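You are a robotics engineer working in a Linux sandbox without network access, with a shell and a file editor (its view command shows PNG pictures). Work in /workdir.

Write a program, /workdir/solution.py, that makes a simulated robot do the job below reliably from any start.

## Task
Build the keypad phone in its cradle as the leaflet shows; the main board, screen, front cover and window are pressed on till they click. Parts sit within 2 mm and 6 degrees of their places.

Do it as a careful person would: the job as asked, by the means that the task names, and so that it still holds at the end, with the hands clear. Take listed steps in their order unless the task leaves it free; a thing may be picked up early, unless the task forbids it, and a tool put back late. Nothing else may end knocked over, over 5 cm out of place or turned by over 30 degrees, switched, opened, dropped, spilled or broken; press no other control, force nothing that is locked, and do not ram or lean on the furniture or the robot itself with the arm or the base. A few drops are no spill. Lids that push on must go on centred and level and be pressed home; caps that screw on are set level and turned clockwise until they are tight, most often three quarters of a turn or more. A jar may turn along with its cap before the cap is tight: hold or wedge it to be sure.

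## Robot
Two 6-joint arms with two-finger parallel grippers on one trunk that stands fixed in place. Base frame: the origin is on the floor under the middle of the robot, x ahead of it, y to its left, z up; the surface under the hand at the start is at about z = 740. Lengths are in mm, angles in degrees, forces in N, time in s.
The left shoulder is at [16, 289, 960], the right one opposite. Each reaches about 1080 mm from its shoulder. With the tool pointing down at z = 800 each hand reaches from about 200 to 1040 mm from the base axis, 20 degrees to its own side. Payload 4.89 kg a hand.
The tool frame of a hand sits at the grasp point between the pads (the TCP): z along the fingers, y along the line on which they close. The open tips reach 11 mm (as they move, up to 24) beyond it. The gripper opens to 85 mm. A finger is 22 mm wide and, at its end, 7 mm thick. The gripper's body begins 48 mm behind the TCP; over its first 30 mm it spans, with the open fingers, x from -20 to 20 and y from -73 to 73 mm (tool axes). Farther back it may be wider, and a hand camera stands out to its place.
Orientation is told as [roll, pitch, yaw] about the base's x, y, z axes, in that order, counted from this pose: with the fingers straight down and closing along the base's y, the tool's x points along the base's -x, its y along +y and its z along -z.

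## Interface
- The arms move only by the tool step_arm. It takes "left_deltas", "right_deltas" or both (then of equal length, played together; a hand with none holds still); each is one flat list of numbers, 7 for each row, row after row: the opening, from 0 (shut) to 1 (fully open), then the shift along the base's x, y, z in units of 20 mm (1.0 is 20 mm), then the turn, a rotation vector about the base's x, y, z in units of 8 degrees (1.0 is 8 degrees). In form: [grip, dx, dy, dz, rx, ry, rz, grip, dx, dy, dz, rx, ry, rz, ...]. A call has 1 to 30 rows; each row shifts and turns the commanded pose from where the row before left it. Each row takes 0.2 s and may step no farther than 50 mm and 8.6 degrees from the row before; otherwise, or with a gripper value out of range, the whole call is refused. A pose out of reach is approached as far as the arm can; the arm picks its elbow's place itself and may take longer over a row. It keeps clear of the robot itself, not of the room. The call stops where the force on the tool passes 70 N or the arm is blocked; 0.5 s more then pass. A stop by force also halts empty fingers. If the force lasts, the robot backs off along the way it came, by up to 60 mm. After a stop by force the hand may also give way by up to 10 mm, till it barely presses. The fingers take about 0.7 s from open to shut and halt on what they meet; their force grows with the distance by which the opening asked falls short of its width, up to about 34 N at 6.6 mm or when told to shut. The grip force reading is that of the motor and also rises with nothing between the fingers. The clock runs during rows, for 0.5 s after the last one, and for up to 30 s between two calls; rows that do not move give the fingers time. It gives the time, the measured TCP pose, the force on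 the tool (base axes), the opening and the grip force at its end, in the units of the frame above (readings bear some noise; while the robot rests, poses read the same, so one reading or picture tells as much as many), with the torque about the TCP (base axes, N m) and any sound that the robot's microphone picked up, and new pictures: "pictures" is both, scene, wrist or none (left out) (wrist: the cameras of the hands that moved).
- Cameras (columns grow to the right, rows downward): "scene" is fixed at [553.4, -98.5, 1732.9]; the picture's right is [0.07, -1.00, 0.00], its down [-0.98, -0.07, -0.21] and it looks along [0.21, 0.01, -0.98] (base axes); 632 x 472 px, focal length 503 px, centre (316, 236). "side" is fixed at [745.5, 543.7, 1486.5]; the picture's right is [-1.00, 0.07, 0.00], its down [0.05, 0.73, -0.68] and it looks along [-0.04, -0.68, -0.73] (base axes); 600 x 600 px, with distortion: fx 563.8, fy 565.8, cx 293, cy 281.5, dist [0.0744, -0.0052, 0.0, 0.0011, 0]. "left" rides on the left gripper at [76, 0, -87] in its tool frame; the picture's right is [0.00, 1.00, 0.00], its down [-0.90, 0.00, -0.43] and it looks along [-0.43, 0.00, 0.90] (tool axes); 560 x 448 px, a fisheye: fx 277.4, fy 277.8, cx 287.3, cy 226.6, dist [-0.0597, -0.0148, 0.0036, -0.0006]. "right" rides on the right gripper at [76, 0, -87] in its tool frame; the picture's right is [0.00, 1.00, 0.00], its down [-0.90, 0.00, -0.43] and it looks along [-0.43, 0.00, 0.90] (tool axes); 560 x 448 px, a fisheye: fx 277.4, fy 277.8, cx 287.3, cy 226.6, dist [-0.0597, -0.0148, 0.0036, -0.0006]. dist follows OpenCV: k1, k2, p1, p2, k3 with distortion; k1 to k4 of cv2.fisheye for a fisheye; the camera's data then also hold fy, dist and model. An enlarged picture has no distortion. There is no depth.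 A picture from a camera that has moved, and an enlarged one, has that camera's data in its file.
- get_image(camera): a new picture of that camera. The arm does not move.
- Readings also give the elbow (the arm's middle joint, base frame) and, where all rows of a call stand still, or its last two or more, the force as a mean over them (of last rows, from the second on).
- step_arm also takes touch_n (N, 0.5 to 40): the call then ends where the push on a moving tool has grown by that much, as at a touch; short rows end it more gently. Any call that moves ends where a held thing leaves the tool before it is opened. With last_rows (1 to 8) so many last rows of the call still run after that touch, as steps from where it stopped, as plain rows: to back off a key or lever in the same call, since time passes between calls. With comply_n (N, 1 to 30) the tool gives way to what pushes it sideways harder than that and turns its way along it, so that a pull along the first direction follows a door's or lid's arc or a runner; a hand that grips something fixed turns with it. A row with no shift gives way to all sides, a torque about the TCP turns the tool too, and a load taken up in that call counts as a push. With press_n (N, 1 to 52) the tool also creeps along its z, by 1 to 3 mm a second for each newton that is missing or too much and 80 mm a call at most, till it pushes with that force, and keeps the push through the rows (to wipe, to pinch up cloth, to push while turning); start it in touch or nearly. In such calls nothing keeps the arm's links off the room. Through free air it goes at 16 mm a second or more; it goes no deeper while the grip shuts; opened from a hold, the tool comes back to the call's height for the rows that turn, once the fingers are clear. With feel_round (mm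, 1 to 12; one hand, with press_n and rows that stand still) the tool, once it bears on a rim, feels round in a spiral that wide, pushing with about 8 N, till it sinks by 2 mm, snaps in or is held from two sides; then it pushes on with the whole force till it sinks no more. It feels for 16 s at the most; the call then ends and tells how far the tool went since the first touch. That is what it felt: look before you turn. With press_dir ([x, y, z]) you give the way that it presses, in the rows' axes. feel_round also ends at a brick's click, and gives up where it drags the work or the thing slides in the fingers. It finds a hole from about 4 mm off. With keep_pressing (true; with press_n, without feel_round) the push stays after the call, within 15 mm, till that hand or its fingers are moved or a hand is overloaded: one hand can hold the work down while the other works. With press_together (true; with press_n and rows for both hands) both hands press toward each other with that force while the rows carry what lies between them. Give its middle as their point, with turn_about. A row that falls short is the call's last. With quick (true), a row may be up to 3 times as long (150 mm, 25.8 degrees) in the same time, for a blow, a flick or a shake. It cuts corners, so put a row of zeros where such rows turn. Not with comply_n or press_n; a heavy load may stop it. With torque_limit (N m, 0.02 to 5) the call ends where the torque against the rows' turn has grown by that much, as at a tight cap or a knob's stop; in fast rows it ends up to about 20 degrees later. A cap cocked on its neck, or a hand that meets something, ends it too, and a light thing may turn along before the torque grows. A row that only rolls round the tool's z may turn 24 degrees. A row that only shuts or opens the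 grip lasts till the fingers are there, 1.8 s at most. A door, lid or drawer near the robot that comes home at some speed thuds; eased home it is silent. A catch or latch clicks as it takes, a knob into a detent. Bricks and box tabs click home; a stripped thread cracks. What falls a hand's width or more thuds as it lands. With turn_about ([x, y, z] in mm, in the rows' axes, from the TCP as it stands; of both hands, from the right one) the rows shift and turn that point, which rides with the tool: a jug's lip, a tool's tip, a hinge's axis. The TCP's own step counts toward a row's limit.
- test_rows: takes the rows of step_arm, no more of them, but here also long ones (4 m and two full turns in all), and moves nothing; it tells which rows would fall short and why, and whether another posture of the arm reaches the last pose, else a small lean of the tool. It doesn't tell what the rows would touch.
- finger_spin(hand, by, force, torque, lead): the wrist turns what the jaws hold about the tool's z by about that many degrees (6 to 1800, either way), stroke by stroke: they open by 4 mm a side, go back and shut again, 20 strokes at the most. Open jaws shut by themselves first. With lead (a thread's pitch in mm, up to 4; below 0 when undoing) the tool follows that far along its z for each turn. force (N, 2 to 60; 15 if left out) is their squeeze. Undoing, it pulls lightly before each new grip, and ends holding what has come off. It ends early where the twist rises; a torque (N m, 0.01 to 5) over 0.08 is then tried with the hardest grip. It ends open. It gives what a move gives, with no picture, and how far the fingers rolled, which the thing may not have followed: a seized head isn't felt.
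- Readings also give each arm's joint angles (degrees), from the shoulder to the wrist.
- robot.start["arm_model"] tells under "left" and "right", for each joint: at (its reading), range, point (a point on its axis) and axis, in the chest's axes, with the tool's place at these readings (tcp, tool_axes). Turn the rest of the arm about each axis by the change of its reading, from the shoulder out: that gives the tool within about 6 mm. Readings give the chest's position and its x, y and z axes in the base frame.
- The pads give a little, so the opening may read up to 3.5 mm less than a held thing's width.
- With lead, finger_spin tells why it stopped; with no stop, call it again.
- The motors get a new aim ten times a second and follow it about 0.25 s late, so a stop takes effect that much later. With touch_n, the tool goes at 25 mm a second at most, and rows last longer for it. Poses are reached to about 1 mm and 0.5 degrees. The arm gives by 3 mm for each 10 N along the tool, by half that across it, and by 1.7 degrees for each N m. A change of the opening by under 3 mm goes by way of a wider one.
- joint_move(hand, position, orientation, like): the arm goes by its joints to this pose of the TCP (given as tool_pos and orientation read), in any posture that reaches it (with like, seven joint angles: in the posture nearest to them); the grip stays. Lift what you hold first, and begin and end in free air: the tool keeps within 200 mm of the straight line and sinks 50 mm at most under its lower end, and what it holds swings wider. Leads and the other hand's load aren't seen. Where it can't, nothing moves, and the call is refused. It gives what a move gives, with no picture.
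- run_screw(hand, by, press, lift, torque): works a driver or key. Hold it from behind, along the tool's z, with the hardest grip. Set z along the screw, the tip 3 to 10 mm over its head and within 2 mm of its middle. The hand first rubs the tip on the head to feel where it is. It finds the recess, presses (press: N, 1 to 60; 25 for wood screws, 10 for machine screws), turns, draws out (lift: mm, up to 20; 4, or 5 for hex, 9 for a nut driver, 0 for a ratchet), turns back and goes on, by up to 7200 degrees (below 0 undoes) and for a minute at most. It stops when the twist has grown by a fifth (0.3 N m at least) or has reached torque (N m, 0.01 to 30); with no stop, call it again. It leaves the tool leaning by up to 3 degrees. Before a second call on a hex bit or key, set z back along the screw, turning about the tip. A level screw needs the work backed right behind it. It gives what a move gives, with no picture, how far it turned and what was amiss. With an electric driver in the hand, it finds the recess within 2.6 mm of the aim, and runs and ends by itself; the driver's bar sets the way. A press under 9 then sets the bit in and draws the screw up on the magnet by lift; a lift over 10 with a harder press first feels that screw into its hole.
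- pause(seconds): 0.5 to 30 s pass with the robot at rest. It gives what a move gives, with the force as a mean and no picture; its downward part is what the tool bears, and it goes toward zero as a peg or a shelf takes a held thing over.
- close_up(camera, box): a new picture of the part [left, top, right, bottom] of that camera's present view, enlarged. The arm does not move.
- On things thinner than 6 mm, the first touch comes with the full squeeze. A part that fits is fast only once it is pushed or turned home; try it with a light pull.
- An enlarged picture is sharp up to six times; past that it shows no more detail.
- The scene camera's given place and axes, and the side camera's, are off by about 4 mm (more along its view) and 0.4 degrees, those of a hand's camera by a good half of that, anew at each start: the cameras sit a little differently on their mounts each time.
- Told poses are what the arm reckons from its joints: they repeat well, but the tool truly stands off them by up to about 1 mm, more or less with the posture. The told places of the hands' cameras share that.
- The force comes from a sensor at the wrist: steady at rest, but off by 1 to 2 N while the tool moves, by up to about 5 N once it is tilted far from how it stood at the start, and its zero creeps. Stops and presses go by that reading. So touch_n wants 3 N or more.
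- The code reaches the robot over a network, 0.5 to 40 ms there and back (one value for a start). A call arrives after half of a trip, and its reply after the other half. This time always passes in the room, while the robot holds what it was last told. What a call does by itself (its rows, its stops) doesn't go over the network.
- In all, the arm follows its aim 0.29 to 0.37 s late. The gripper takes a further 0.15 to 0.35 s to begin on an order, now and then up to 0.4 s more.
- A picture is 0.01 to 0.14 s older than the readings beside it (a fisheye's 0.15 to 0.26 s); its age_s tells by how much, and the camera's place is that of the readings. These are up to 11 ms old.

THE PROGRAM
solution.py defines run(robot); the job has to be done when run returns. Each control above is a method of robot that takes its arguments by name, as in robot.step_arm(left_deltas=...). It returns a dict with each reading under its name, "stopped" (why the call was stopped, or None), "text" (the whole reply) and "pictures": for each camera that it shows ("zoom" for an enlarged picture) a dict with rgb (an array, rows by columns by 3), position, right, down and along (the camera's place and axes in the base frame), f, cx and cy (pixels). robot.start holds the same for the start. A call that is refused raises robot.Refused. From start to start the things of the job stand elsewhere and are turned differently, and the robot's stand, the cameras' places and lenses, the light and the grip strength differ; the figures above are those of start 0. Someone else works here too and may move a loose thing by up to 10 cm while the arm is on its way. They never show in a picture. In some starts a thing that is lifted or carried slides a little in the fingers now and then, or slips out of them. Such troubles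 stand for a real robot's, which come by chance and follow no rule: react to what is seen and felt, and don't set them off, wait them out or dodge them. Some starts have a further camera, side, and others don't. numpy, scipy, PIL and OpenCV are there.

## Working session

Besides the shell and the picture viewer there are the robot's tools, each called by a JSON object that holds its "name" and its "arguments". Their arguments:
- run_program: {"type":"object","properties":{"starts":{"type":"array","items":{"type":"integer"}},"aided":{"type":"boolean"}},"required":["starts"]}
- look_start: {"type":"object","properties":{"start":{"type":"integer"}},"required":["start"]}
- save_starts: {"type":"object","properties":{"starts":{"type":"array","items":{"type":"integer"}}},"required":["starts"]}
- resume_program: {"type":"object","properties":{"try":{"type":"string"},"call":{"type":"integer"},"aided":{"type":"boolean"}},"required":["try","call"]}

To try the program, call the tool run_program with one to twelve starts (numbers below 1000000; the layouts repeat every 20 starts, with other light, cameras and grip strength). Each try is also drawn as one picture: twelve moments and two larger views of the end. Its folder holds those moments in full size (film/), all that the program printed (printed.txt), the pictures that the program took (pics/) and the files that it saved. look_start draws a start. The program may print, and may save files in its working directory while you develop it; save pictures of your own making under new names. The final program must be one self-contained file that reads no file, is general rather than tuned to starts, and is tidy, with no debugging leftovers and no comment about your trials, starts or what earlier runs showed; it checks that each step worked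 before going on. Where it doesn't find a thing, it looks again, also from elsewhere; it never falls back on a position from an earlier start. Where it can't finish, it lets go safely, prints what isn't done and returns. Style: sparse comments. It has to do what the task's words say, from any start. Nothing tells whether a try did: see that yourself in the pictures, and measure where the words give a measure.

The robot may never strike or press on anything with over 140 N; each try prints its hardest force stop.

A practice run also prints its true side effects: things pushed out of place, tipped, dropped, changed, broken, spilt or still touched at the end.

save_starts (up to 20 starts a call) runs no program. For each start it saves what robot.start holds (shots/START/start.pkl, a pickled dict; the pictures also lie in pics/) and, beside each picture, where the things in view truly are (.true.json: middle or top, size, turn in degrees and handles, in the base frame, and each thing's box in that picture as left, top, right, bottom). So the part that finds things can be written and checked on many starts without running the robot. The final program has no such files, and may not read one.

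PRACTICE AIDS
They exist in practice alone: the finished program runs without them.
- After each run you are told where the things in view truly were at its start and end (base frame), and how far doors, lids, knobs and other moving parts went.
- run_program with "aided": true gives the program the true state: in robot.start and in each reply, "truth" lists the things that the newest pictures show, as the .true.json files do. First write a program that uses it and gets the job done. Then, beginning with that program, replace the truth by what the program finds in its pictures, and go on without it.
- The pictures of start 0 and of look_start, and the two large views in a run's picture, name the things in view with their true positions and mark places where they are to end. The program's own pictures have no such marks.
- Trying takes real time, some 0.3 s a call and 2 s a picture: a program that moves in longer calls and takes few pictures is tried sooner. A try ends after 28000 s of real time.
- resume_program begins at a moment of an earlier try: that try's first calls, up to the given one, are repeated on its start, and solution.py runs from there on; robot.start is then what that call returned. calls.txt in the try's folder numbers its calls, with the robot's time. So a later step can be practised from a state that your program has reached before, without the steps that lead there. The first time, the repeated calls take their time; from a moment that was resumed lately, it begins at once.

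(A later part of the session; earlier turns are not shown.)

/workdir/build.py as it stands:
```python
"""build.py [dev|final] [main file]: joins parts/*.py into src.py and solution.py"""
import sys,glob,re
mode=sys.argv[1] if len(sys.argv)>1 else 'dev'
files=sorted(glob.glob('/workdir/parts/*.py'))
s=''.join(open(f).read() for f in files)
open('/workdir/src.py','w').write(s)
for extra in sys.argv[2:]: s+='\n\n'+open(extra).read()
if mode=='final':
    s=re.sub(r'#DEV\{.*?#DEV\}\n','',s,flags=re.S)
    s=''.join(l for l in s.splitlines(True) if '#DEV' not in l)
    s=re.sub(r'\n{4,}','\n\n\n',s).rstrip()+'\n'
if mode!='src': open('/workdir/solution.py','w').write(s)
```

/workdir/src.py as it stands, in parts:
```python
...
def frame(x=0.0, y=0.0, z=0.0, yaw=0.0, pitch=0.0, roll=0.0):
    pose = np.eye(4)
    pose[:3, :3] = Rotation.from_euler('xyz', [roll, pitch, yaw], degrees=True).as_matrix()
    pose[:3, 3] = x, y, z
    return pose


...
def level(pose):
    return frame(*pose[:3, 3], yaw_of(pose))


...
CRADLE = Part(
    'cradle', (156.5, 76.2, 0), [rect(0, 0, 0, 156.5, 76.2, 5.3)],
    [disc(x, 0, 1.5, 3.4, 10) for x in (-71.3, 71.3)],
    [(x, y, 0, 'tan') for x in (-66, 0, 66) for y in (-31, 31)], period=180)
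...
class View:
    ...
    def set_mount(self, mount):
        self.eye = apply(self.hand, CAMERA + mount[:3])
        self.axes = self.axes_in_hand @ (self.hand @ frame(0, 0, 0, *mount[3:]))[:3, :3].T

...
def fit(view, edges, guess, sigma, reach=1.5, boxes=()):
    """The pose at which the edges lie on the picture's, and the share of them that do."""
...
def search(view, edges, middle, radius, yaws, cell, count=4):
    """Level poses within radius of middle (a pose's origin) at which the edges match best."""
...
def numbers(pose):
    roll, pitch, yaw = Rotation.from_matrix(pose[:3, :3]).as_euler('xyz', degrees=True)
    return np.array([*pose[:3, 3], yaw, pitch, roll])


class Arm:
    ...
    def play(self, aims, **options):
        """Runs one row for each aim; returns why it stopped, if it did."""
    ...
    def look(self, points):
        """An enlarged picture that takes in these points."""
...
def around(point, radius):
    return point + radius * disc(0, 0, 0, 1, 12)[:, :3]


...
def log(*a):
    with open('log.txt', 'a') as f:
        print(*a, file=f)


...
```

```bash
cd /workdir; cat > x_move.py <<'E'
def run(robot):
    L=Arm(robot,'left'); c=np.array([693,11,752.]); T=[None]
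    L.aim=np.round(L.aim,1)
    def go(aims,**k): L.play([np.round(a,1) for a in aims],**k)
    def line(a,b,n): return list(np.linspace(a,b,n+1)[1:])
    home=np.array([693,70,820,90,0,0.]); go(line(L.aim,home,16)+[home])
    def see():
        v=L.look(around(c,85)); v.hand=frame(*L.measured); v.axes_in_hand=v.axes@v.hand[:3,:3]; v.set_mount(np.zeros(6))
        if T[0] is None: T[0]=search(v,CRADLE.outline,c,15,np.arange(-96,-83,2),1.)[0]
        T[0],q=fit(v,CRADLE.edges,level(T[0]),(5,5,5,3,.01,.01),3)
        return L.measured[:3]-T[0][:3,3]+c
    last=[see()]
    def test(name,rot,v,rest):
        a=L.aim.copy(); a[:3]=L.measured[:3]; A=frame(*a); B=A@frame(0,0,0,*rot); C=B@frame(*v); D=C.copy(); D[:3,:3]=A[:3,:3]; F=D@frame(*(-np.array(v)))
        go([numbers(x) for P in (B,C,D,F) for x in [P]*(1+rest)]+([] if rest else [numbers(F)]))
        t=see(); log('TEST',name,rot,v,rest,'want',(F-A)[:3,3],'got',t-last[0],'err',t-last[0]-(F-A)[:3,3]); last[0]=t
    for rest in (0,1):
        for rot,v in (((6,0,0),(4,0,0)),((6,0,0),(0,4,0)),((6,0,0),(-3,0,0)),((6,0,0),(3,-3,0)),((6,0,0),(-2,-1,0)),((0,4,0),(6,0,0)),((0,4,0),(-6,0,0)),((0,4,0),(3,0,0)),((0,0,4),(0,0,6)),((0,4,0),(0,0,6)),((0,0,0),(4,0,0)),((0,0,0),(0,4,0))): test('d',rot,v,rest)
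    for n,st in ((4,1),(4,-1),(2,2),(2,-2),(1,4),(1,-4),(8,.5),(8,-.5),(6,1),(6,-1)):
        a=L.aim.copy(); a[:3]=L.measured[:3]; b=a+[0,0,n*st,0,0,0]; go(line(a,b,n)+[b]); t=see(); log('TEST z',n,st,t-last[0]); last[0]=t
E
python3 build.py dev x_move.py; python3 -c "import solution"
```

```text
(no output)
```

{"name": "run_program", "arguments": {"starts": [3]}}

```text
start 3: the program ran to its end; ended at 69 s after 70 calls; force stops 0; side effects: none; picture: runs/014_start3/film.png
truly, at the start (base frame, mm): back shell middle [584.0, 42.0, 745.0], turned -39.0 degrees; slim battery middle [723.0, 245.0, 754.0], turned -97.0 degrees; round loudspeaker middle [669.0, 290.0, 754.0], turned -97.0 degrees; vibration motor middle [664.0, 252.0, 754.0], turned -97.0 degrees; square camera middle [659.0, 212.0, 754.0], turned -97.0 degrees; torch lamp middle [619.0, 296.0, 754.0], turned -97.0 degrees; earpiece middle [614.0, 258.0, 753.0], turned -97.0 degrees; microphone middle [609.0, 218.0, 753.0], turned -97.0 degrees; number keypad middle [668.0, -177.0, 754.0], turned -106.0 degrees; call keypad middle [719.0, -273.0, 754.0], turned -106.0 degrees; main board middle [552.0, 266.0, 752.0], turned -97.0 degrees; small screen middle [738.0, -206.0, 753.0], turned -106.0 degrees; front cover middle [579.0, -189.0, 749.0], turned -106.0 degrees; screen window middle [649.0, -243.0, 752.0], turned -106.0 degrees; fascia parts board middle [649.0, -209.0, 745.0], turned -106.0 degrees; charge display middle [655.0, 435.0, 754.0], turned -90.0 degrees
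truly, at the end (base frame, mm): back shell middle [584.0, 42.0, 745.0], turned -39.0 degrees; slim battery middle [723.0, 245.0, 754.0], turned -97.0 degrees; round loudspeaker middle [669.0, 290.0, 754.0], turned -97.0 degrees; vibration motor middle [664.0, 252.0, 754.0], turned -97.0 degrees; square camera middle [659.0, 212.0, 754.0], turned -97.0 degrees; torch lamp middle [619.0, 296.0, 754.0], turned -97.0 degrees; earpiece middle [614.0, 258.0, 753.0], turned -97.0 degrees; microphone middle [609.0, 218.0, 753.0], turned -97.0 degrees; number keypad middle [668.0, -177.0, 754.0], turned -106.0 degrees; call keypad middle [719.0, -273.0, 754.0], turned -106.0 degrees; main board middle [552.0, 266.0, 752.0], turned -97.0 degrees; small screen middle [738.0, -206.0, 753.0], turned -106.0 degrees; front cover middle [579.0, -189.0, 749.0], turned -106.0 degrees; screen window middle [649.0, -243.0, 752.0], turned -106.0 degrees; small parts board middle [636.0, 255.0, 745.0], turned -97.0 degrees; fascia parts board middle [649.0, -209.0, 745.0], turned -106.0 degrees
```

```bash
cd /workdir; grep TEST runs/014_start3/log.txt | cut -c1-130; grep -v -e TEST -e picture runs/014_start3/log.txt | sed 's/.*err/err/;s/F .*//' | paste - - - 
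```

```text
TEST d (6, 0, 0) (4, 0, 0) 0 want [-0.42 -0.02  0.  ] got [-0.41  0.12  0.18] err [0.   0.15 0.18]
TEST d (6, 0, 0) (0, 4, 0) 0 want [ 0.02 -0.42  0.  ] got [-0.2  -0.27 -0.06] err [-0.23  0.14 -0.06]
TEST d (6, 0, 0) (-3, 0, 0) 0 want [0.31 0.02 0.  ] got [-0.22 -0.35 -0.09] err [-0.53 -0.37 -0.09]
TEST d (6, 0, 0) (3, -3, 0) 0 want [-0.33  0.3   0.  ] got [-0.56  0.46  0.18] err [-0.23  0.17  0.18]
TEST d (6, 0, 0) (-2, -1, 0) 0 want [0.2  0.12 0.  ] got [ 0.34 -0.05  0.16] err [ 0.13 -0.17  0.16]
TEST d (0, 4, 0) (6, 0, 0) 0 want [ 0.   -0.01 -0.42] got [-0.28 -0.46 -0.63] err [-0.28 -0.45 -0.21]
TEST d (0, 4, 0) (-6, 0, 0) 0 want [0.   0.01 0.42] got [-0.31 -1.46  0.01] err [-0.31 -1.47 -0.41]
TEST d (0, 4, 0) (3, 0, 0) 0 want [ 0.   -0.01 -0.21] got [ 0.28  0.24 -0.39] err [ 0.28  0.24 -0.18]
TEST d (0, 0, 4) (0, 0, 6) 0 want [ 0.42  0.   -0.01] got [-0.07  0.01  0.16] err [-0.49  0.01  0.18]
TEST d (0, 4, 0) (0, 0, 6) 0 want [ 0.    0.42 -0.01] got [-0.07  0.84 -0.1 ] err [-0.07  0.42 -0.09]
TEST d (0, 0, 0) (4, 0, 0) 0 want [0. 0. 0.] got [-0.09 -0.14 -0.06] err [-0.09 -0.14 -0.06]
TEST d (0, 0, 0) (0, 4, 0) 0 want [0. 0. 0.] got [-0.05 -0.06  0.23] err [-0.05 -0.06  0.23]
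TEST d (6, 0, 0) (4, 0, 0) 1 want [-0.42 -0.02  0.  ] got [ 0.04 -0.14 -0.18] err [ 0.46 -0.12 -0.18]
TEST d (6, 0, 0) (0, 4, 0) 1 want [ 0.02 -0.42  0.  ] got [ 0.1  -0.12 -0.17] err [ 0.08  0.3  -0.17]
TEST d (6, 0, 0) (-3, 0, 0) 1 want [0.31 0.02 0.  ] got [-0.02  0.19  0.16] err [-0.33  0.17  0.16]
TEST d (6, 0, 0) (3, -3, 0) 1 want [-0.33  0.3   0.  ] got [-0.11 -0.04 -0.12] err [ 0.22 -0.34 -0.12]
TEST d (6, 0, 0) (-2, -1, 0) 1 want [0.2  0.12 0.  ] got [ 0.13 -0.18  0.24] err [-0.07 -0.29  0.24]
TEST d (0, 4, 0) (6, 0, 0) 1 want [ 0.   -0.01 -0.42] got [ 0.   -0.3   0.13] err [ 0.   -0.28  0.55]
TEST d (0, 4, 0) (-6, 0, 0) 1 want [0.   0.01 0.42] got [ 0.24 -0.76  0.23] err [ 0.24 -0.78 -0.18]
TEST d (0, 4, 0) (3, 0, 0) 1 want [ 0.   -0.01 -0.21] got [-0.13  0.63 -0.12] err [-0.13  0.64  0.09]
TEST d (0, 0, 4) (0, 0, 6) 1 want [ 0.42  0.   -0.01] got [ 0.07 -0.    0.1 ] err [-0.35 -0.    0.12]
TEST d (0, 4, 0) (0, 0, 6) 1 want [ 0.    0.42 -0.01] got [-0.16  0.11  0.38] err [-0.16 -0.31  0.39]
TEST d (0, 0, 0) (4, 0, 0) 1 want [0. 0. 0.] got [0.12 0.   0.07] err [0.12 0.   0.07]
TEST d (0, 0, 0) (0, 4, 0) 1 want [0. 0. 0.] got [-0.06  0.06 -0.08] err [-0.06  0.06 -0.08]
TEST z 4 1 [-0.02  0.01  4.44]
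TEST z 4 -1 [ 0.12 -0.1  -3.7 ]
TEST z 2 2 [-0.23 -0.04  3.73]
TEST z 2 -2 [ 0.01  0.05 -4.36]
TEST z 1 4 [-0.15 -0.03  3.55]
TEST z 1 -4 [ 0.05 -0.01 -4.32]
TEST z 8 0.5 [-0.1  -0.08  3.23]
TEST z 8 -0.5 [ 0.09 -0.14 -3.25]
TEST z 6 1 [-0.11  0.01  5.53]
TEST z 6 -1 [ 0.09 -0.11 -5.84]
err [-0.3 -0.1 -0.2  0.   0.1 -0.1] 	err [-0.5  0.   0.1  0.   0.1 -0.1] 	err [-0.2  0.2 -0.1  0.1  0.1 -0.1] 
err [-0.2 -0.1  0.3 -0.1  0.2 -0.1] 	err [-0.1  0.2  0.1  0.   0.2 -0.1] 	err [ 0.1 -0.3  0.1  0.3  0.2 -0.1] 
err [-0.7 -1.4 -0.3  0.2  0.2 -0.2] 	err [-0.1 -0.4 -0.5  0.2  0.1 -0.2] 	err [ 0.1  0.2 -0.2  0.2  0.1  0.2] 
err [-0.4  0.   0.   0.2  0.1  0. ] 	err [ 0.   0.3  0.1  0.2  0.2 -0.1] 	err [-0.1 -0.1  0.   0.2  0.2 -0.1] 
err [ 0.1  0.   0.2  0.2  0.2 -0.1] 	err [ 0.3 -0.2 -0.2  0.2  0.2 -0.1] 	err [ 0.1  0.3  0.   0.2  0.2 -0.1] 
err [-0.1  0.2  0.1  0.2  0.2 -0.1] 	err [ 0.  -0.4 -0.1  0.2  0.2 -0.1] 	err [ 0.1 -0.3  0.4  0.3  0.2 -0.1] 
err [ 0.  -0.2  0.3  0.1  0.   0. ] 	err [ 0.  -0.5 -0.1  0.1  0.   0.1] 	err [-0.2  0.5  0.1  0.1  0.   0.1] 
err [-0.3 -0.1  0.1  0.   0.   0.1] 	err [-0.2 -0.1  0.3  0.   0.   0.1] 	err [ 0.  -0.1  0.   0.   0.   0.1] 
err [0.  0.  0.1 0.  0.  0.1] 	err [0.2 0.  0.2 0.  0.  0.1] 	err [0.  0.  0.6 0.  0.  0.1] 
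err [-0.3 -0.1 -0.4  0.   0.   0.1] 	err [ 0.2  0.  -0.6  0.   0.   0.1] 	err [-0.2 -0.1  0.   0.   0.   0.1] 
err [-0.1  0.2 -0.6  0.   0.   0.1] 	err [-0.1  0.   0.1  0.   0.   0.1] 	err [ 0.2 -0.3  0.   0.   0.   0.1] 
err [-0.2 -0.1 -0.7  0.   0.   0.1] 	err [0.2 0.  0.5 0.  0.  0.1] 	
```

```bash
cd /workdir && ls && cat parts/a_geom.py parts/b_parts.py
```

```text
base0.py
build.py
cal6.pkl
dev.py
fitdev.py
m1.py
m2.py
m3.py
m4.py
m5.py
m6.py
mont.py
off.py
parts
pics
runs
shellfit.pkl
shellfit2.pkl
shots
solution.py
src.py
start0
t1.py
v
x_collect.py
x_move.py
"""Builds the keypad phone in its cradle, guided by the hand cameras and by touch."""
from dataclasses import dataclass

import cv2
import numpy as np
from scipy.spatial.transform import Rotation
import pickle, time  #DEV

TABLE = 740.0
CAMERA = np.array([-76.0, 0.0, 87.0])  # in the hand frame: z up, y along the closing line


# ---------------------------------------------------------------- geometry

def frame(x=0.0, y=0.0, z=0.0, yaw=0.0, pitch=0.0, roll=0.0):
    pose = np.eye(4)
    pose[:3, :3] = Rotation.from_euler('xyz', [roll, pitch, yaw], degrees=True).as_matrix()
    pose[:3, 3] = x, y, z
    return pose


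def apply(pose, points):
    return np.asarray(points, float) @ pose[:3, :3].T + pose[:3, 3]


def between(a, b):
    return np.linalg.inv(a) @ b


def yaw_of(pose):
    return np.degrees(np.arctan2(pose[1, 0], pose[0, 0]))


def tilt_of(pose):
    return np.degrees(np.arccos(min(1.0, pose[2, 2])))


def level(pose):
    return frame(*pose[:3, 3], yaw_of(pose))


def raised(pose, height):
    return frame(z=height) @ pose


def wrap(angle, period=360.0):
    return (angle + period / 2) % period - period / 2


def tip_length(width):
    """How far the fingertips reach below the TCP at this opening."""
    return np.sqrt(57.2 ** 2 - (width / 2 - 5.5) ** 2) - 32.95


# An edge point is x, y, z, its outward normal, facing and contrast. Facing 1 counts only where
# the normal points to the camera, -1 where it points away. Contrast 1 is brighter inside.

def rect(x, y, z, length, width, radius=0.0, facing=0, contrast=0, sides='xXyY', step=None):
    step = step or np.clip(np.sqrt(length * width) / 9, 1.0, 4.0)
    points = []
    for side in sides:
        nx, ny = {'x': (-1, 0), 'X': (1, 0), 'y': (0, -1), 'Y': (0, 1)}[side]
        half = (width if nx else length) / 2 - max(radius, 0.4)
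        count = max(1, round(2 * half / step))
        for t in ((np.arange(count) + 0.5) / count * 2 - 1) * half:
            points.append([nx * length / 2 + abs(ny) * t, ny * width / 2 + abs(nx) * t, nx, ny])
    count = int(radius * 1.6 / step) if len(sides) == 4 else 0
    for angle in (np.arange(4 * count) + 0.5) * np.pi / 2 / max(count, 1):
        c, s = np.cos(angle), np.sin(angle)
        points.append([np.sign(c) * (length / 2 - radius) + radius * c,
                       np.sign(s) * (width / 2 - radius) + radius * s, c, s])
    return np.array([[x + u, y + v, z, nx, ny, facing, contrast] for u, v, nx, ny in points])


def disc(x, y, z, radius, count, facing=0, contrast=0):
    angles = np.arange(count) * 2 * np.pi / count
    return np.array([[x + radius * c, y + radius * s, z, c, s, facing, contrast]
                     for c, s in zip(np.cos(angles), np.sin(angles))])


def block(length, width, height, radius):
    return [rect(0, 0, height, length, width, radius), rect(0, 0, 0, length, width, radius, facing=1)]


# ---------------------------------------------------------------- the parts

@dataclass(eq=False)
class Part:
    """Measures are in the part's frame: x to the phone's top end, z up from its underside."""
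    name: str
    size: tuple
    outline: list         # edges that show from afar
    detail: list          # edges that show from close by
    colours: list         # x, y, z and colour of patches that tell it from other things
    host: object = None   # the part that it sits on, at seat
    seat: tuple = (0, 0, 0)
    grip: tuple = (0, 0)  # width between the fingers, height of their tips
    turn: float = 0       # 0: the fingers close along y, 90: along x
    period: float = 360   # it looks the same after this turn
    feel: tuple = None    # a flat spot at which to feel its height
    presses: tuple = ()   # where it is pressed on: x, y, z, opening and turn of the fingers

    def __post_init__(self):
        self.edges = np.concatenate(self.outline + self.detail)
        self.outline = np.concatenate(self.outline)
        self.radius = np.hypot(*self.size[:2]) / 2
        self.small = self.radius < 15
        self.feel = self.feel or (0, 0, self.size[2])

    def box(self, pose, margin=0.6):
        x, y, z = self.size
        return pose, (-x / 2 - margin, -y / 2 - margin, 0), (x / 2 + margin, y / 2 + margin, z)


THIRDS = (-1, 0, 1)

CRADLE = Part(
    'cradle', (156.5, 76.2, 0), [rect(0, 0, 0, 156.5, 76.2, 5.3)],
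    [disc(x, 0, 1.5, 3.4, 10) for x in (-71.3, 71.3)],
    [(x, y, 0, 'tan') for x in (-66, 0, 66) for y in (-31, 31)], period=180)
SHELL = Part(
    'back shell', (118, 50, 5.7),
    [rect(0, 0, 4.2, 118, 50, 8.1), disc(38.6, 0, 1.5, 3, 14, contrast=-1), disc(19.1, -8, 3.9, 9.3, 20)],
    [rect(0, 0, 5.7, 111.34, 43.34, 4.8), rect(0, 0, 5.7, 113.7, 45.7, 5.95), disc(19.1, -8, 3.9, 10.5, 20),
     *[disc(19.1 + 4 * i, 4 * j - 8, 1.5, 0.75, 4, contrast=-1) for i in THIRDS for j in THIRDS],
     *[disc(51.75 * i, 15 * i, 7.1, 2.33, 10) for i in (-1, 1)]],
    [(-35, 0, 1.5, 'blue'), (-10, 0, 1.5, 'blue'), (38, 13, 1.5, 'blue'), (38, -13, 1.5, 'blue')],
    CRADLE, grip=(50, 1.3), feel=(-12, 0, 1.5))
BATTERY = Part(
    'battery', (53, 34, 5),
    [*block(53, 34, 5, 1), rect(23.04, 0, 5, 6, 32.5, contrast=-1, sides='x', step=2)],
    [rect(-3.26, 0, 5, 36.6, 22.8, 1, contrast=1)],
    [(0, 14.5, 5, 'yellow'), (0, -14.5, 5, 'yellow'), (23, 11, 5, 'black'), (23, -11, 5, 'black')],
    SHELL, (-21.5, 0, 1.5), (34, 3.2))
MOTOR = Part(
    'vibration motor', (14, 7, 4.76), [*block(14, 7, 4.76, 1.1), rect(0, 0, 4.76, 9.13, 4.16)], [],
    [(5.8, 0, 4.76, 'red'), (-5.8, 0, 4.76, 'red'), (0, 0, 4.76, 'grey')],
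    SHELL, (19, 13, 1.5), (7, 3.1), period=180)
SPEAKER = Part(
    'loudspeaker', (18.1, 18.1, 4.7),
    [disc(0, 0, 2.86, 9.05, 28), disc(0, 0, 0, 9.05, 28, facing=1), disc(0, 0, 4.7, 5.65, 24, contrast=1)], [],
    [(7.6, 0, 2.9, 'black'), (-7.6, 0, 2.9, 'black'), (0, 7.6, 2.9, 'black'), (0, -7.6, 2.9, 'black'),
     (0, 0, 4.7, 'grey')],
    SHELL, (19.1, -8, 1.5), (11.3, 3.15), period=1)
TORCH = Part(
    'torch lamp', (6.1, 13, 4.7), [*block(6.1, 13, 4.7, 1), disc(0, 0, 4.7, 2.09, 12)], [],
    [(0, 0, 4.7, 'yellow'), (0, 4.5, 4.7, 'grey'), (0, -4.5, 4.7, 'grey')],
    SHELL, (50.8, 0, 1.5), (6.1, 3.1), turn=90, period=180)
LENS = Part(
    'camera', (11, 11, 5), [*block(11, 11, 5, 0.66), rect(0, 0, 5, 7.48, 7.48)], [],
    [(2, 2, 5, 'yellow'), (-2, -2, 5, 'yellow'), (2, -2, 5, 'yellow'), (-2, 2, 5, 'yellow')],
    SHELL, (38.6, 0, 1.5), (11, 3.4), period=90)
BOARD = Part(
    'main board', (112, 45, 2.9),
    [rect(0, 0, 1.2, 112, 45, 5.7),
     *[disc(x, 12.04 * j, 1.2, 2.52, 6, contrast=1) for x in (-43.14, -35.62, -28.1, -20.58, -7.53) for j in THIRDS]],
    [disc(51.77 * i, -15 * i, 1.2, 1.57, 8) for i in (-1, 1)],
    [(52, 11, 1.2, 'green'), (-31.9, 6, 1.2, 'green'), (-31.9, -6, 1.2, 'green'), (-28.1, 0, 1.2, 'yellow')],
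    SHELL, (0, 0, 7.1), (45, -1.0), feel=(18, 0, 1.2), presses=[(12, 0, 1.2, 0, 0)])
SCREEN = Part(
    'screen', (46, 36, 3.2),
    [*block(46, 36, 3.2, 0.6), rect(2.49, 0, 3.2, 37.47, 32.36), rect(-20.31, 0, 3.2, 5.29, 22.3, step=2)], [],
    [(-20.3, 6, 3.2, 'orange'), (-20.3, -6, 3.2, 'orange')],
    BOARD, (24.2, 0, 1.2), (36, 1.8), presses=[(0, 0, 3.2, 0, 0)])
MIC = Part(
    'microphone', (5.08, 12, 3), [*block(5.08, 12, 3, 1.6), disc(0, 0, 3, 1.54, 12, contrast=-1)], [],
    [(0, 3.8, 3, 'orange'), (0, -3.8, 3, 'orange')],
    BOARD, (-52.3, -4, 1.2), (12, 1.6), period=180)
EARPIECE = Part(
    'earpiece', (5.67, 14.1, 2.75), [*block(5.67, 14.1, 2.75, 1.6), rect(0, 0, 2.75, 2.97, 10.2, contrast=1)], [],
    [(0, 6.1, 2.75, 'black'), (0, -6.1, 2.75, 'black'), (0, 0, 2.75, 'grey')],
    BOARD, (52.1, 0, 1.2), (14.1, 1.4), period=180)
CALL_KEYS = Part(
    'call keypad', (13, 40, 5.56),
    [*block(13, 40, 2.7, 1.6), disc(0, 0, 5.56, 3.03, 14, contrast=-1),
     *[rect(0, 12.6 * j, 5.56, 10.15, 10.93 if j else 13.14, 3, step=1.7) for j in THIRDS]], [],
    [(0, 12.6, 5.56, 'green'), (0, -12.6, 5.56, 'red'), (0, 0, 5.56, 'black')],
    BOARD, (-7.7, 0, 1.2), (36.1, 3.1))
NUMBER_KEYS = Part(
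    'number keypad', (31.7, 39.9, 5.45),
    [*block(31.7, 39.9, 2.65, 1.6),
     *[rect(0.62 + 7.33 * (i - 1.5), 12 * j, 5.45, 6.96, 11.62, 1.5, contrast=1, step=3)
       for i in range(4) for j in THIRDS]], [],
    [(x, y, 5.45, 'grey') for x in (-10, 11) for y in (-15.5, 15.5)],
    BOARD, (-32, 0, 1.2), (35.6, 3.0))
COVER = Part(
    'front cover', (118, 50, 9.2),
    [rect(0, 0, 9.2, 118, 50, 8.1), rect(-24.33, 0, 9.2, 44.6, 37, 1), rect(25.93, 0, 9.2, 37, 31.9, 1),
     rect(53.04, 0, 9.2, 1.7, 12.2, contrast=-1, step=1.5)],
    [rect(0, 0, 0, 118, 50, 8.1, facing=1)],
    [(-53, 10, 9.2, 'red'), (-53, -10, 9.2, 'red'), (53, 14, 9.2, 'red'), (53, -14, 9.2, 'red')],
    BOARD, (0, 0, -2.9), (50, 3.5), feel=(-24, 21.7, 9.2), presses=[(0, 0, 9.9, 38, 0)])
WINDOW = Part(
    'window', (46, 40, 1.5),
    [rect(0, 0, 1.5, 46, 40, contrast=-1), rect(0, 0, 1.5, 38.56, 32.44, contrast=1)], [],
    [(21.1, 0, 1.5, 'black'), (-21.1, 0, 1.5, 'black'), (0, 18.1, 1.5, 'black'), (0, -18.1, 1.5, 'black')],
    COVER, (25.8, 0, 9.2), (40, 0.0), period=180, presses=[(0, 0, 1.5, 0, 0)])

ORDER = [SHELL, BATTERY, MOTOR, SPEAKER, TORCH, LENS, BOARD, SCREEN, MIC, EARPIECE, CALL_KEYS, NUMBER_KEYS,
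         COVER, WINDOW]
```

```bash
cd /workdir && cat parts/c_vision.py parts/d_arm.py build.py
```

```text
# ---------------------------------------------------------------- vision

class View:
    """An enlarged picture of a hand camera, placed by the hand's pose and the camera's mount."""

    def __init__(self, picture, hand, width, mount):
        self.image = cv2.GaussianBlur(picture['rgb'].astype(np.float32), (0, 0), 0.8)
        self.focal = picture['f']
        self.centre = np.array([picture['cx'], picture['cy']])
        self.hand = hand
        u, _, v = np.linalg.svd([picture['right'], picture['down'], picture['along']])
        self.axes_in_hand = u @ v @ hand[:3, :3]
        self.set_mount(mount)
        slope = np.linalg.norm(self.image[::3, 1:] - self.image[::3, :-1], axis=2)
        self.noise = max(0.5, float(np.median(slope)))
        tip, gap = tip_length(width), width / 2
        self.boxes = [(hand, (-12, gap - 0.1, -tip - 0.5), (12, gap + 11, 12)),
                      (hand, (-12, -gap - 11, -tip - 0.5), (12, 0.1 - gap, 12)),
                      (hand, (-20, -75, 12), (20, 75, 90))]

    def set_mount(self, mount):
        self.eye = apply(self.hand, CAMERA + mount[:3])
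        self.axes = self.axes_in_hand @ (self.hand @ frame(0, 0, 0, *mount[3:]))[:3, :3].T

    def project(self, points):
        v = (points - self.eye) @ self.axes.T
        return self.centre + self.focal * v[..., :2] / np.maximum(v[..., 2:], 1.0)

    def pixel_size(self, point):
        return np.linalg.norm(point - self.eye) / self.focal

    def sample(self, pixels, image=None):
        pixels = pixels.astype(np.float32)
        return cv2.remap(self.image if image is None else image, pixels[..., 0], pixels[..., 1],
                         cv2.INTER_LINEAR, borderMode=cv2.BORDER_REPLICATE)

    def shows(self, points, boxes=(), margin=3):
        """Which points lie in the picture, with neither the fingers nor these boxes before them."""
        pixels = self.project(points)
        free = ((pixels > margin) & (pixels < np.array(self.image.shape[1::-1]) - margin)).all(1)
        for pose, low, high in (*self.boxes, *boxes):
            inverse = np.linalg.inv(pose)
            eye = apply(inverse, self.eye)
            ray = apply(inverse, points) - eye + 1e-9
            a, b = (low - eye) / ray, (high - eye) / ray
            enter, leave = np.minimum(a, b).max(1), np.maximum(a, b).min(1)
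            free &= (enter > leave) | (enter > 1) | (leave < 0)
        return free


def facing_edges(view, edges, pose):
    points = apply(pose, edges[:, :3])
    normals = edges[:, 3:5] @ pose[:3, :2].T
    sight = view.eye - points
    towards = (normals * sight).sum(1) / np.linalg.norm(sight, axis=1)
    keep = (edges[:, 5] == 0) | (edges[:, 5] * towards > np.where(edges[:, 5] > 0, 0.08, 0.0))
    return edges[keep], points[keep], normals[keep]


def match_edges(view, edges, pose, reach, boxes=()):
    """For each visible model point, the nearest strong edge across it within reach (mm)."""
    edges, points, normals = facing_edges(view, edges, pose)
    size = view.pixel_size(pose[:3, 3])
    span = max(2.0, reach / size)
    keep = view.shows(points, boxes, span + 4)
    if not keep.any():
        return np.zeros((0, 3)), np.zeros((0, 2)), np.zeros((0, 2)), np.zeros(0)
    edges, points, normals = edges[keep], points[keep], normals[keep]
    pixels = view.project(points)
    along = view.project(points + 0.1 * np.cross(pose[:3, 2], normals)) - pixels
    along /= np.linalg.norm(along, axis=1)[:, None]
    across = np.c_[-along[:, 1], along[:, 0]]
    steps = np.arange(-np.ceil(span) - 1, np.ceil(span) + 1.1, 0.5)
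    line = pixels[:, None] + steps[None, :, None] * across[:, None]
    profile = sum(view.sample(line + k * along[:, None]) for k in (-1.5, 0, 1.5)) / 3
    change = profile[:, 2:] - profile[:, :-2]
    slope = np.linalg.norm(change, axis=2)
    slope[edges[:, 6:7] * change.sum(2) > 0] = 0
    before, here, after, steps = slope[:, :-2], slope[:, 1:-1], slope[:, 2:], steps[2:-2]
    merit = np.sqrt(here) * np.exp(-1.4 * (steps / span) ** 2)
    merit *= (here > before) & (here >= after) & (here > 1.0 + 1.5 * view.noise)
    at = np.arange(len(points)), merit.argmax(1)
    bend = np.minimum(before[at] - 2 * here[at] + after[at], -1e-6)
    offset = steps[at[1]] + 0.25 * np.clip((before[at] - after[at]) / bend, -1, 1)
    found = merit[at] > 0
    misses = np.where(found, offset * size, np.inf)
    return edges[found, :3], (pixels + offset[:, None] * across)[found], across[found] * size, misses


def edge_errors(view, match, pose):
    model, pixels, across, _ = match
    return ((view.project(apply(pose, model)) - pixels) * across).sum(1)


def improve(errors, x, sigma, scale):
    """Robust Gauss-Newton steps on errors(x), with a prior about zero of spread sigma."""
    for _ in range(3):
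        r = errors(x)
        jacobian = np.stack([(errors(x + 1e-3 * e) - r) / 1e-3 for e in np.eye(len(x))], 1)
        weighted = jacobian.T / (1 + (r / scale) ** 2) / 0.25 ** 2
        x = x - np.linalg.solve(weighted @ jacobian + np.diag(sigma ** -2.0), weighted @ r + x / sigma ** 2)
    return x


def reaches(first, size):
    last = max(0.3, 2 * size)
    return [*np.geomspace(max(first, last), last, 4), last]


def fit(view, edges, guess, sigma, reach=1.5, boxes=()):
    """The pose at which the edges lie on the picture's, and the share of them that do."""
    size = view.pixel_size(guess[:3, 3])
    x, sigma = np.zeros(6), np.array(sigma, float)
    for r in reaches(reach, size):
        match = match_edges(view, edges, guess @ frame(*x), r, boxes)
        x = improve(lambda x: edge_errors(view, match, guess @ frame(*x)), x, sigma, r / 4)
    pose = guess @ frame(*x)
    return pose, agreement(view, edges, pose, boxes)


def agreement(view, edges, pose, boxes=()):
    size = view.pixel_size(pose[:3, 3])
    misses = match_edges(view, edges, pose, max(0.4, 2 * size), boxes)[3]
    return np.sum(np.abs(misses) < max(0.2, size)) / max(len(misses), 15)


def search(view, edges, middle, radius, yaws, cell, count=4):
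    """Level poses within radius of middle (a pose's origin) at which the edges match best."""
    top = middle[2] + np.median(edges[:, 2])
    border = int(np.linalg.norm(edges[:, :2], axis=1).max() / cell + 8 / cell + 2)
    inner = 2 * int(radius / cell) + 1
    axis = (np.arange(inner + 2 * border) - inner // 2 - border) * cell
    grid = np.stack(np.broadcast_arrays(middle[0] + axis[None], middle[1] + axis[:, None], top), -1)
    blur = 0.4 * cell / view.pixel_size(middle)
    flat = view.sample(view.project(grid), cv2.GaussianBlur(view.image, (0, 0), max(blur, 0.3)))
    slopes = cv2.Sobel(flat, -1, 1, 0) / 8 + 1j * cv2.Sobel(flat, -1, 0, 1) / 8
    energy = (np.abs(slopes) ** 2).sum(2) + (3.0 + 2 * view.noise) ** 2
    unsigned = (slopes ** 2).sum(2) / energy
    signed = slopes.sum(2) / np.sqrt(3 * energy)
    signed *= np.abs(unsigned) / (np.abs(signed) + 0.1)
    turns = np.exp(-2j * np.pi * np.arange(24) / 24)
    maps = [[cv2.GaussianBlur(field.real.astype(np.float32), (0, 0), 0.7) for field in fields]
            for fields in ((unsigned * t ** 2 for t in turns), (-signed * t for t in turns))]
    best, best_yaw = np.full((inner, inner), -1, np.float32), np.zeros((inner, inner))
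    for yaw in yaws:
        seen, points, normals = facing_edges(view, edges, frame(*middle, yaw))
        points = view.eye + (points - view.eye) * (top - view.eye[2]) / (points[:, 2:] - view.eye[2])
        cells = np.clip(np.round((points - middle)[:, :2] / cell).astype(int) + border, 0, 2 * border)
        bins = np.round(np.arctan2(normals[:, 1], normals[:, 0]) * 12 / np.pi + 12 * (seen[:, 6] < 0))
        score = np.zeros_like(best)
        for (u, v), k, contrast in zip(cells, bins.astype(int) % 24, seen[:, 6]):
            score += maps[int(contrast != 0)][k][v:v + inner, u:u + inner]
        score /= len(cells)
        best_yaw[score > best] = yaw
        best = np.maximum(best, score)
    poses = []
    for _ in range(count):
        v, u = np.unravel_index(best.argmax(), best.shape)
        if best[v, u] > 0.15:
            poses.append(frame(*grid[v + border, u + border, :2], middle[2], best_yaw[v, u]))
            poses[-1].flags.writeable = True; SCORES.append(float(best[v, u]))  #DEV
        cv2.circle(best, (int(u), int(v)), 5, -1, -1)
    return poses


SCORES = []  #DEV
# ---------------------------------------------------------------- the arms

class Trouble(Exception):
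    """A step did not work; it may be tried again."""


CRUISE = 806.0  # TCP height at which fingers and load clear all that lies on the bench
NUDGE = 0.7     # a last turn by this much takes the arm through its dead band


def numbers(pose):
    roll, pitch, yaw = Rotation.from_matrix(pose[:3, :3]).as_euler('xyz', degrees=True)
    return np.array([*pose[:3, 3], yaw, pitch, roll])


class Arm:
    def __init__(self, robot, name):
        self.robot, self.name = robot, name
        self.side = 1 if name == 'left' else -1
        self.shoulder = np.array([60.0, 420.0 * self.side])
        self.lens = robot.start['pictures'][name]
        self.mount = np.zeros(6)
        self.calibrated = False
        self.parked = False
        self.read(robot.start)
        self.aim = self.measured.copy()
        self.opening = 85.0

    def read(self, reply):
        self.reply = reply
        self.measured = np.r_[reply[self.name + '_tool_pos'], reply[self.name + '_orientation'][::-1]]
        self.width = reply[self.name + '_grip_width']
        self.force = np.array(reply[self.name + '_force'])

    @property
    def pose(self):
        return frame(*self.aim)

    @property
    def tip_height(self):
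        return self.aim[2] - tip_length(self.width)

    def spare_reach(self, point):
        span = 100 + np.sqrt(817.0 ** 2 - (point[2] - 718) ** 2)
        return np.hypot(span, 127) - np.linalg.norm(point[:2] - self.shoulder)

    def within_reach(self, pose, margin=15):
        pose = pose.copy()
        inward = self.shoulder - pose[:2, 3]
        pose[:2, 3] += inward / np.linalg.norm(inward) * max(0, margin - self.spare_reach(pose[:3, 3]))
        return pose

    def play(self, aims, **options):
        """Runs one row for each aim; returns why it stopped, if it did."""
        self.parked = False
        for first in range(0, len(aims), 30):
            rows = []
            for aim in aims[first:first + 30]:
                turn = Rotation.from_matrix(frame(*aim)[:3, :3] @ self.pose[:3, :3].T).as_rotvec(degrees=True)
                rows += [np.clip((self.opening + 0.4) / 85, 0, 1), *(aim - self.aim)[:3] / 20, *turn / 8]
                self.aim = aim.copy()
            self.read(self.robot.step_arm(**{self.name + '_deltas': [float(v) for v in rows]}, **options))
            trace(self, len(rows) // 7, options)  #DEV
            if self.reply['stopped']:
                return self.reply['stopped']
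        return None

    def move(self, *poses, step=45.0, **options):
        """Goes through these poses and comes to rest exactly at the last."""
        goals = [numbers(pose) for pose in poses]
        last = goals[-1].copy()
        goals[-1][3] -= NUDGE
        aims = [self.aim]
        for goal in goals:
            leg = goal - aims[-1]
            count = int(max(np.linalg.norm(leg[:3]) / step, np.abs(leg[3:]).sum() / 8.3)) + 1
            aims += list(np.linspace(aims[-1], goal, count + 1)[1:])
        stop = self.play(aims[1:] + [last, last], **options)
        miss = self.measured - self.aim
        if not stop and np.abs(miss).max() > 1.2:
            stop = self.play([last] * 3)
            miss = self.measured - self.aim
        if stop or np.abs(miss).max() > 2.0:
            self.aim = self.measured.copy()
            raise Trouble(f'the {self.name} arm did not get there ({stop or "it fell short"})')
        self.aim += BLEND[0] * miss

    def travel(self, pose, opening=None):
        here, there = self.pose, pose
        self.move(raised(here, max(0, CRUISE - here[2, 3])), raised(there, max(0, CRUISE - there[2, 3])), there)

    def lower(self, depth, force=3.0, step=1.0):
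        """Goes down by depth at most; tells whether it met something."""
        count = int(depth / step) + 1
        aims = np.linspace(self.aim, self.aim - [0, 0, depth, 0, 0, 0], count + 1)[1:]
        stop = self.play([*aims, aims[-1]], touch_n=force)
        if stop:
            self.aim[2] = self.measured[2]
        return bool(stop)

    def set_opening(self, opening):
        self.opening = opening
        self.play([self.aim] * 2)

    def look(self, points):
        """An enlarged picture that takes in these points."""
        down = np.array([0.9025, 0, 0.4306])
        v = apply(np.linalg.inv(self.pose), points) - CAMERA - self.mount[:3]
        v = v @ np.array([(0, 1, 0), down, np.cross(down, (0, 1, 0)) * -1]).T
        off_axis = np.linalg.norm(v[:, :2], axis=1) + 1e-9
        angle = np.arctan2(off_axis, v[:, 2])
        bent = angle * np.polyval([*self.lens['dist'][::-1], 1], angle ** 2)
        pixels = self.lens['f'] * v[:, :2] * (bent / off_axis)[:, None] + (self.lens['cx'], self.lens['cy'])
        limits = np.array(self.lens['rgb'].shape[1::-1])
        half = np.clip(np.ptp(pixels, axis=0).max() / 2 + 4, 45, limits.min() / 2)
        middle = np.clip((pixels.min(0) + pixels.max(0)) / 2, half, limits - half)
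        box = [int(v) for v in (*(middle - half), *(middle + half))]
        picture = self.robot.close_up(camera=self.name, box=box)['pictures']['zoom']
        keep(picture, self, box)  #DEV
        return View(picture, self.pose, self.width, self.mount)


def around(point, radius):
    return point + radius * disc(0, 0, 0, 1, 12)[:, :3]


#DEV{
SHOTS = []
TAG = ['']
BLEND = [1.0]


def log(*a):
    with open('log.txt', 'a') as f:
        print(*a, file=f)


def keep(picture, arm, box):
    m = {k: v for k, v in picture.items() if k != 'rgb'}
    m.update(png=cv2.imencode('.png', picture['rgb'])[1], hand=arm.pose, w=arm.width, mount=arm.mount.copy(), arm=arm.name, tag=TAG[0], box=box)
    SHOTS.append(m)
    log(f'    [picture {len(SHOTS) - 1} {TAG[0]} box {box}]')


def trace(arm, rows, options):
    r = arm.reply
    extra = {k: v for k, v in r.items() if k not in ('text', 'pictures', 'stopped', 't') and not k.startswith(('left', 'right', 'chest', 'truth'))}
    log(f'      {arm.name[0]} t={r["t"]:.1f} n={rows} aim', np.round(arm.aim, 1), 'err', np.round(arm.measured - arm.aim, 1), 'F', arm.force, f'o={arm.opening:.1f} w={arm.width} g={r[arm.name + "_grasp_force"]}', options or '', (r['stopped'] or '')[:150], extra or '')


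def dump():
    pickle.dump(SHOTS, open('shots.pkl', 'wb'))


np.set_printoptions(suppress=True, linewidth=250, precision=2)
#DEV}
"""build.py [dev|final] [main file]: joins parts/*.py into src.py and solution.py"""
import sys,glob,re
mode=sys.argv[1] if len(sys.argv)>1 else 'dev'
files=sorted(glob.glob('/workdir/parts/*.py'))
s=''.join(open(f).read() for f in files)
open('/workdir/src.py','w').write(s)
for extra in sys.argv[2:]: s+='\n\n'+open(extra).read()
if mode=='final':
    s=re.sub(r'#DEV\{.*?#DEV\}\n','',s,flags=re.S)
    s=''.join(l for l in s.splitlines(True) if '#DEV' not in l)
    s=re.sub(r'\n{4,}','\n\n\n',s).rstrip()+'\n'
if mode!='src': open('/workdir/solution.py','w').write(s)
```

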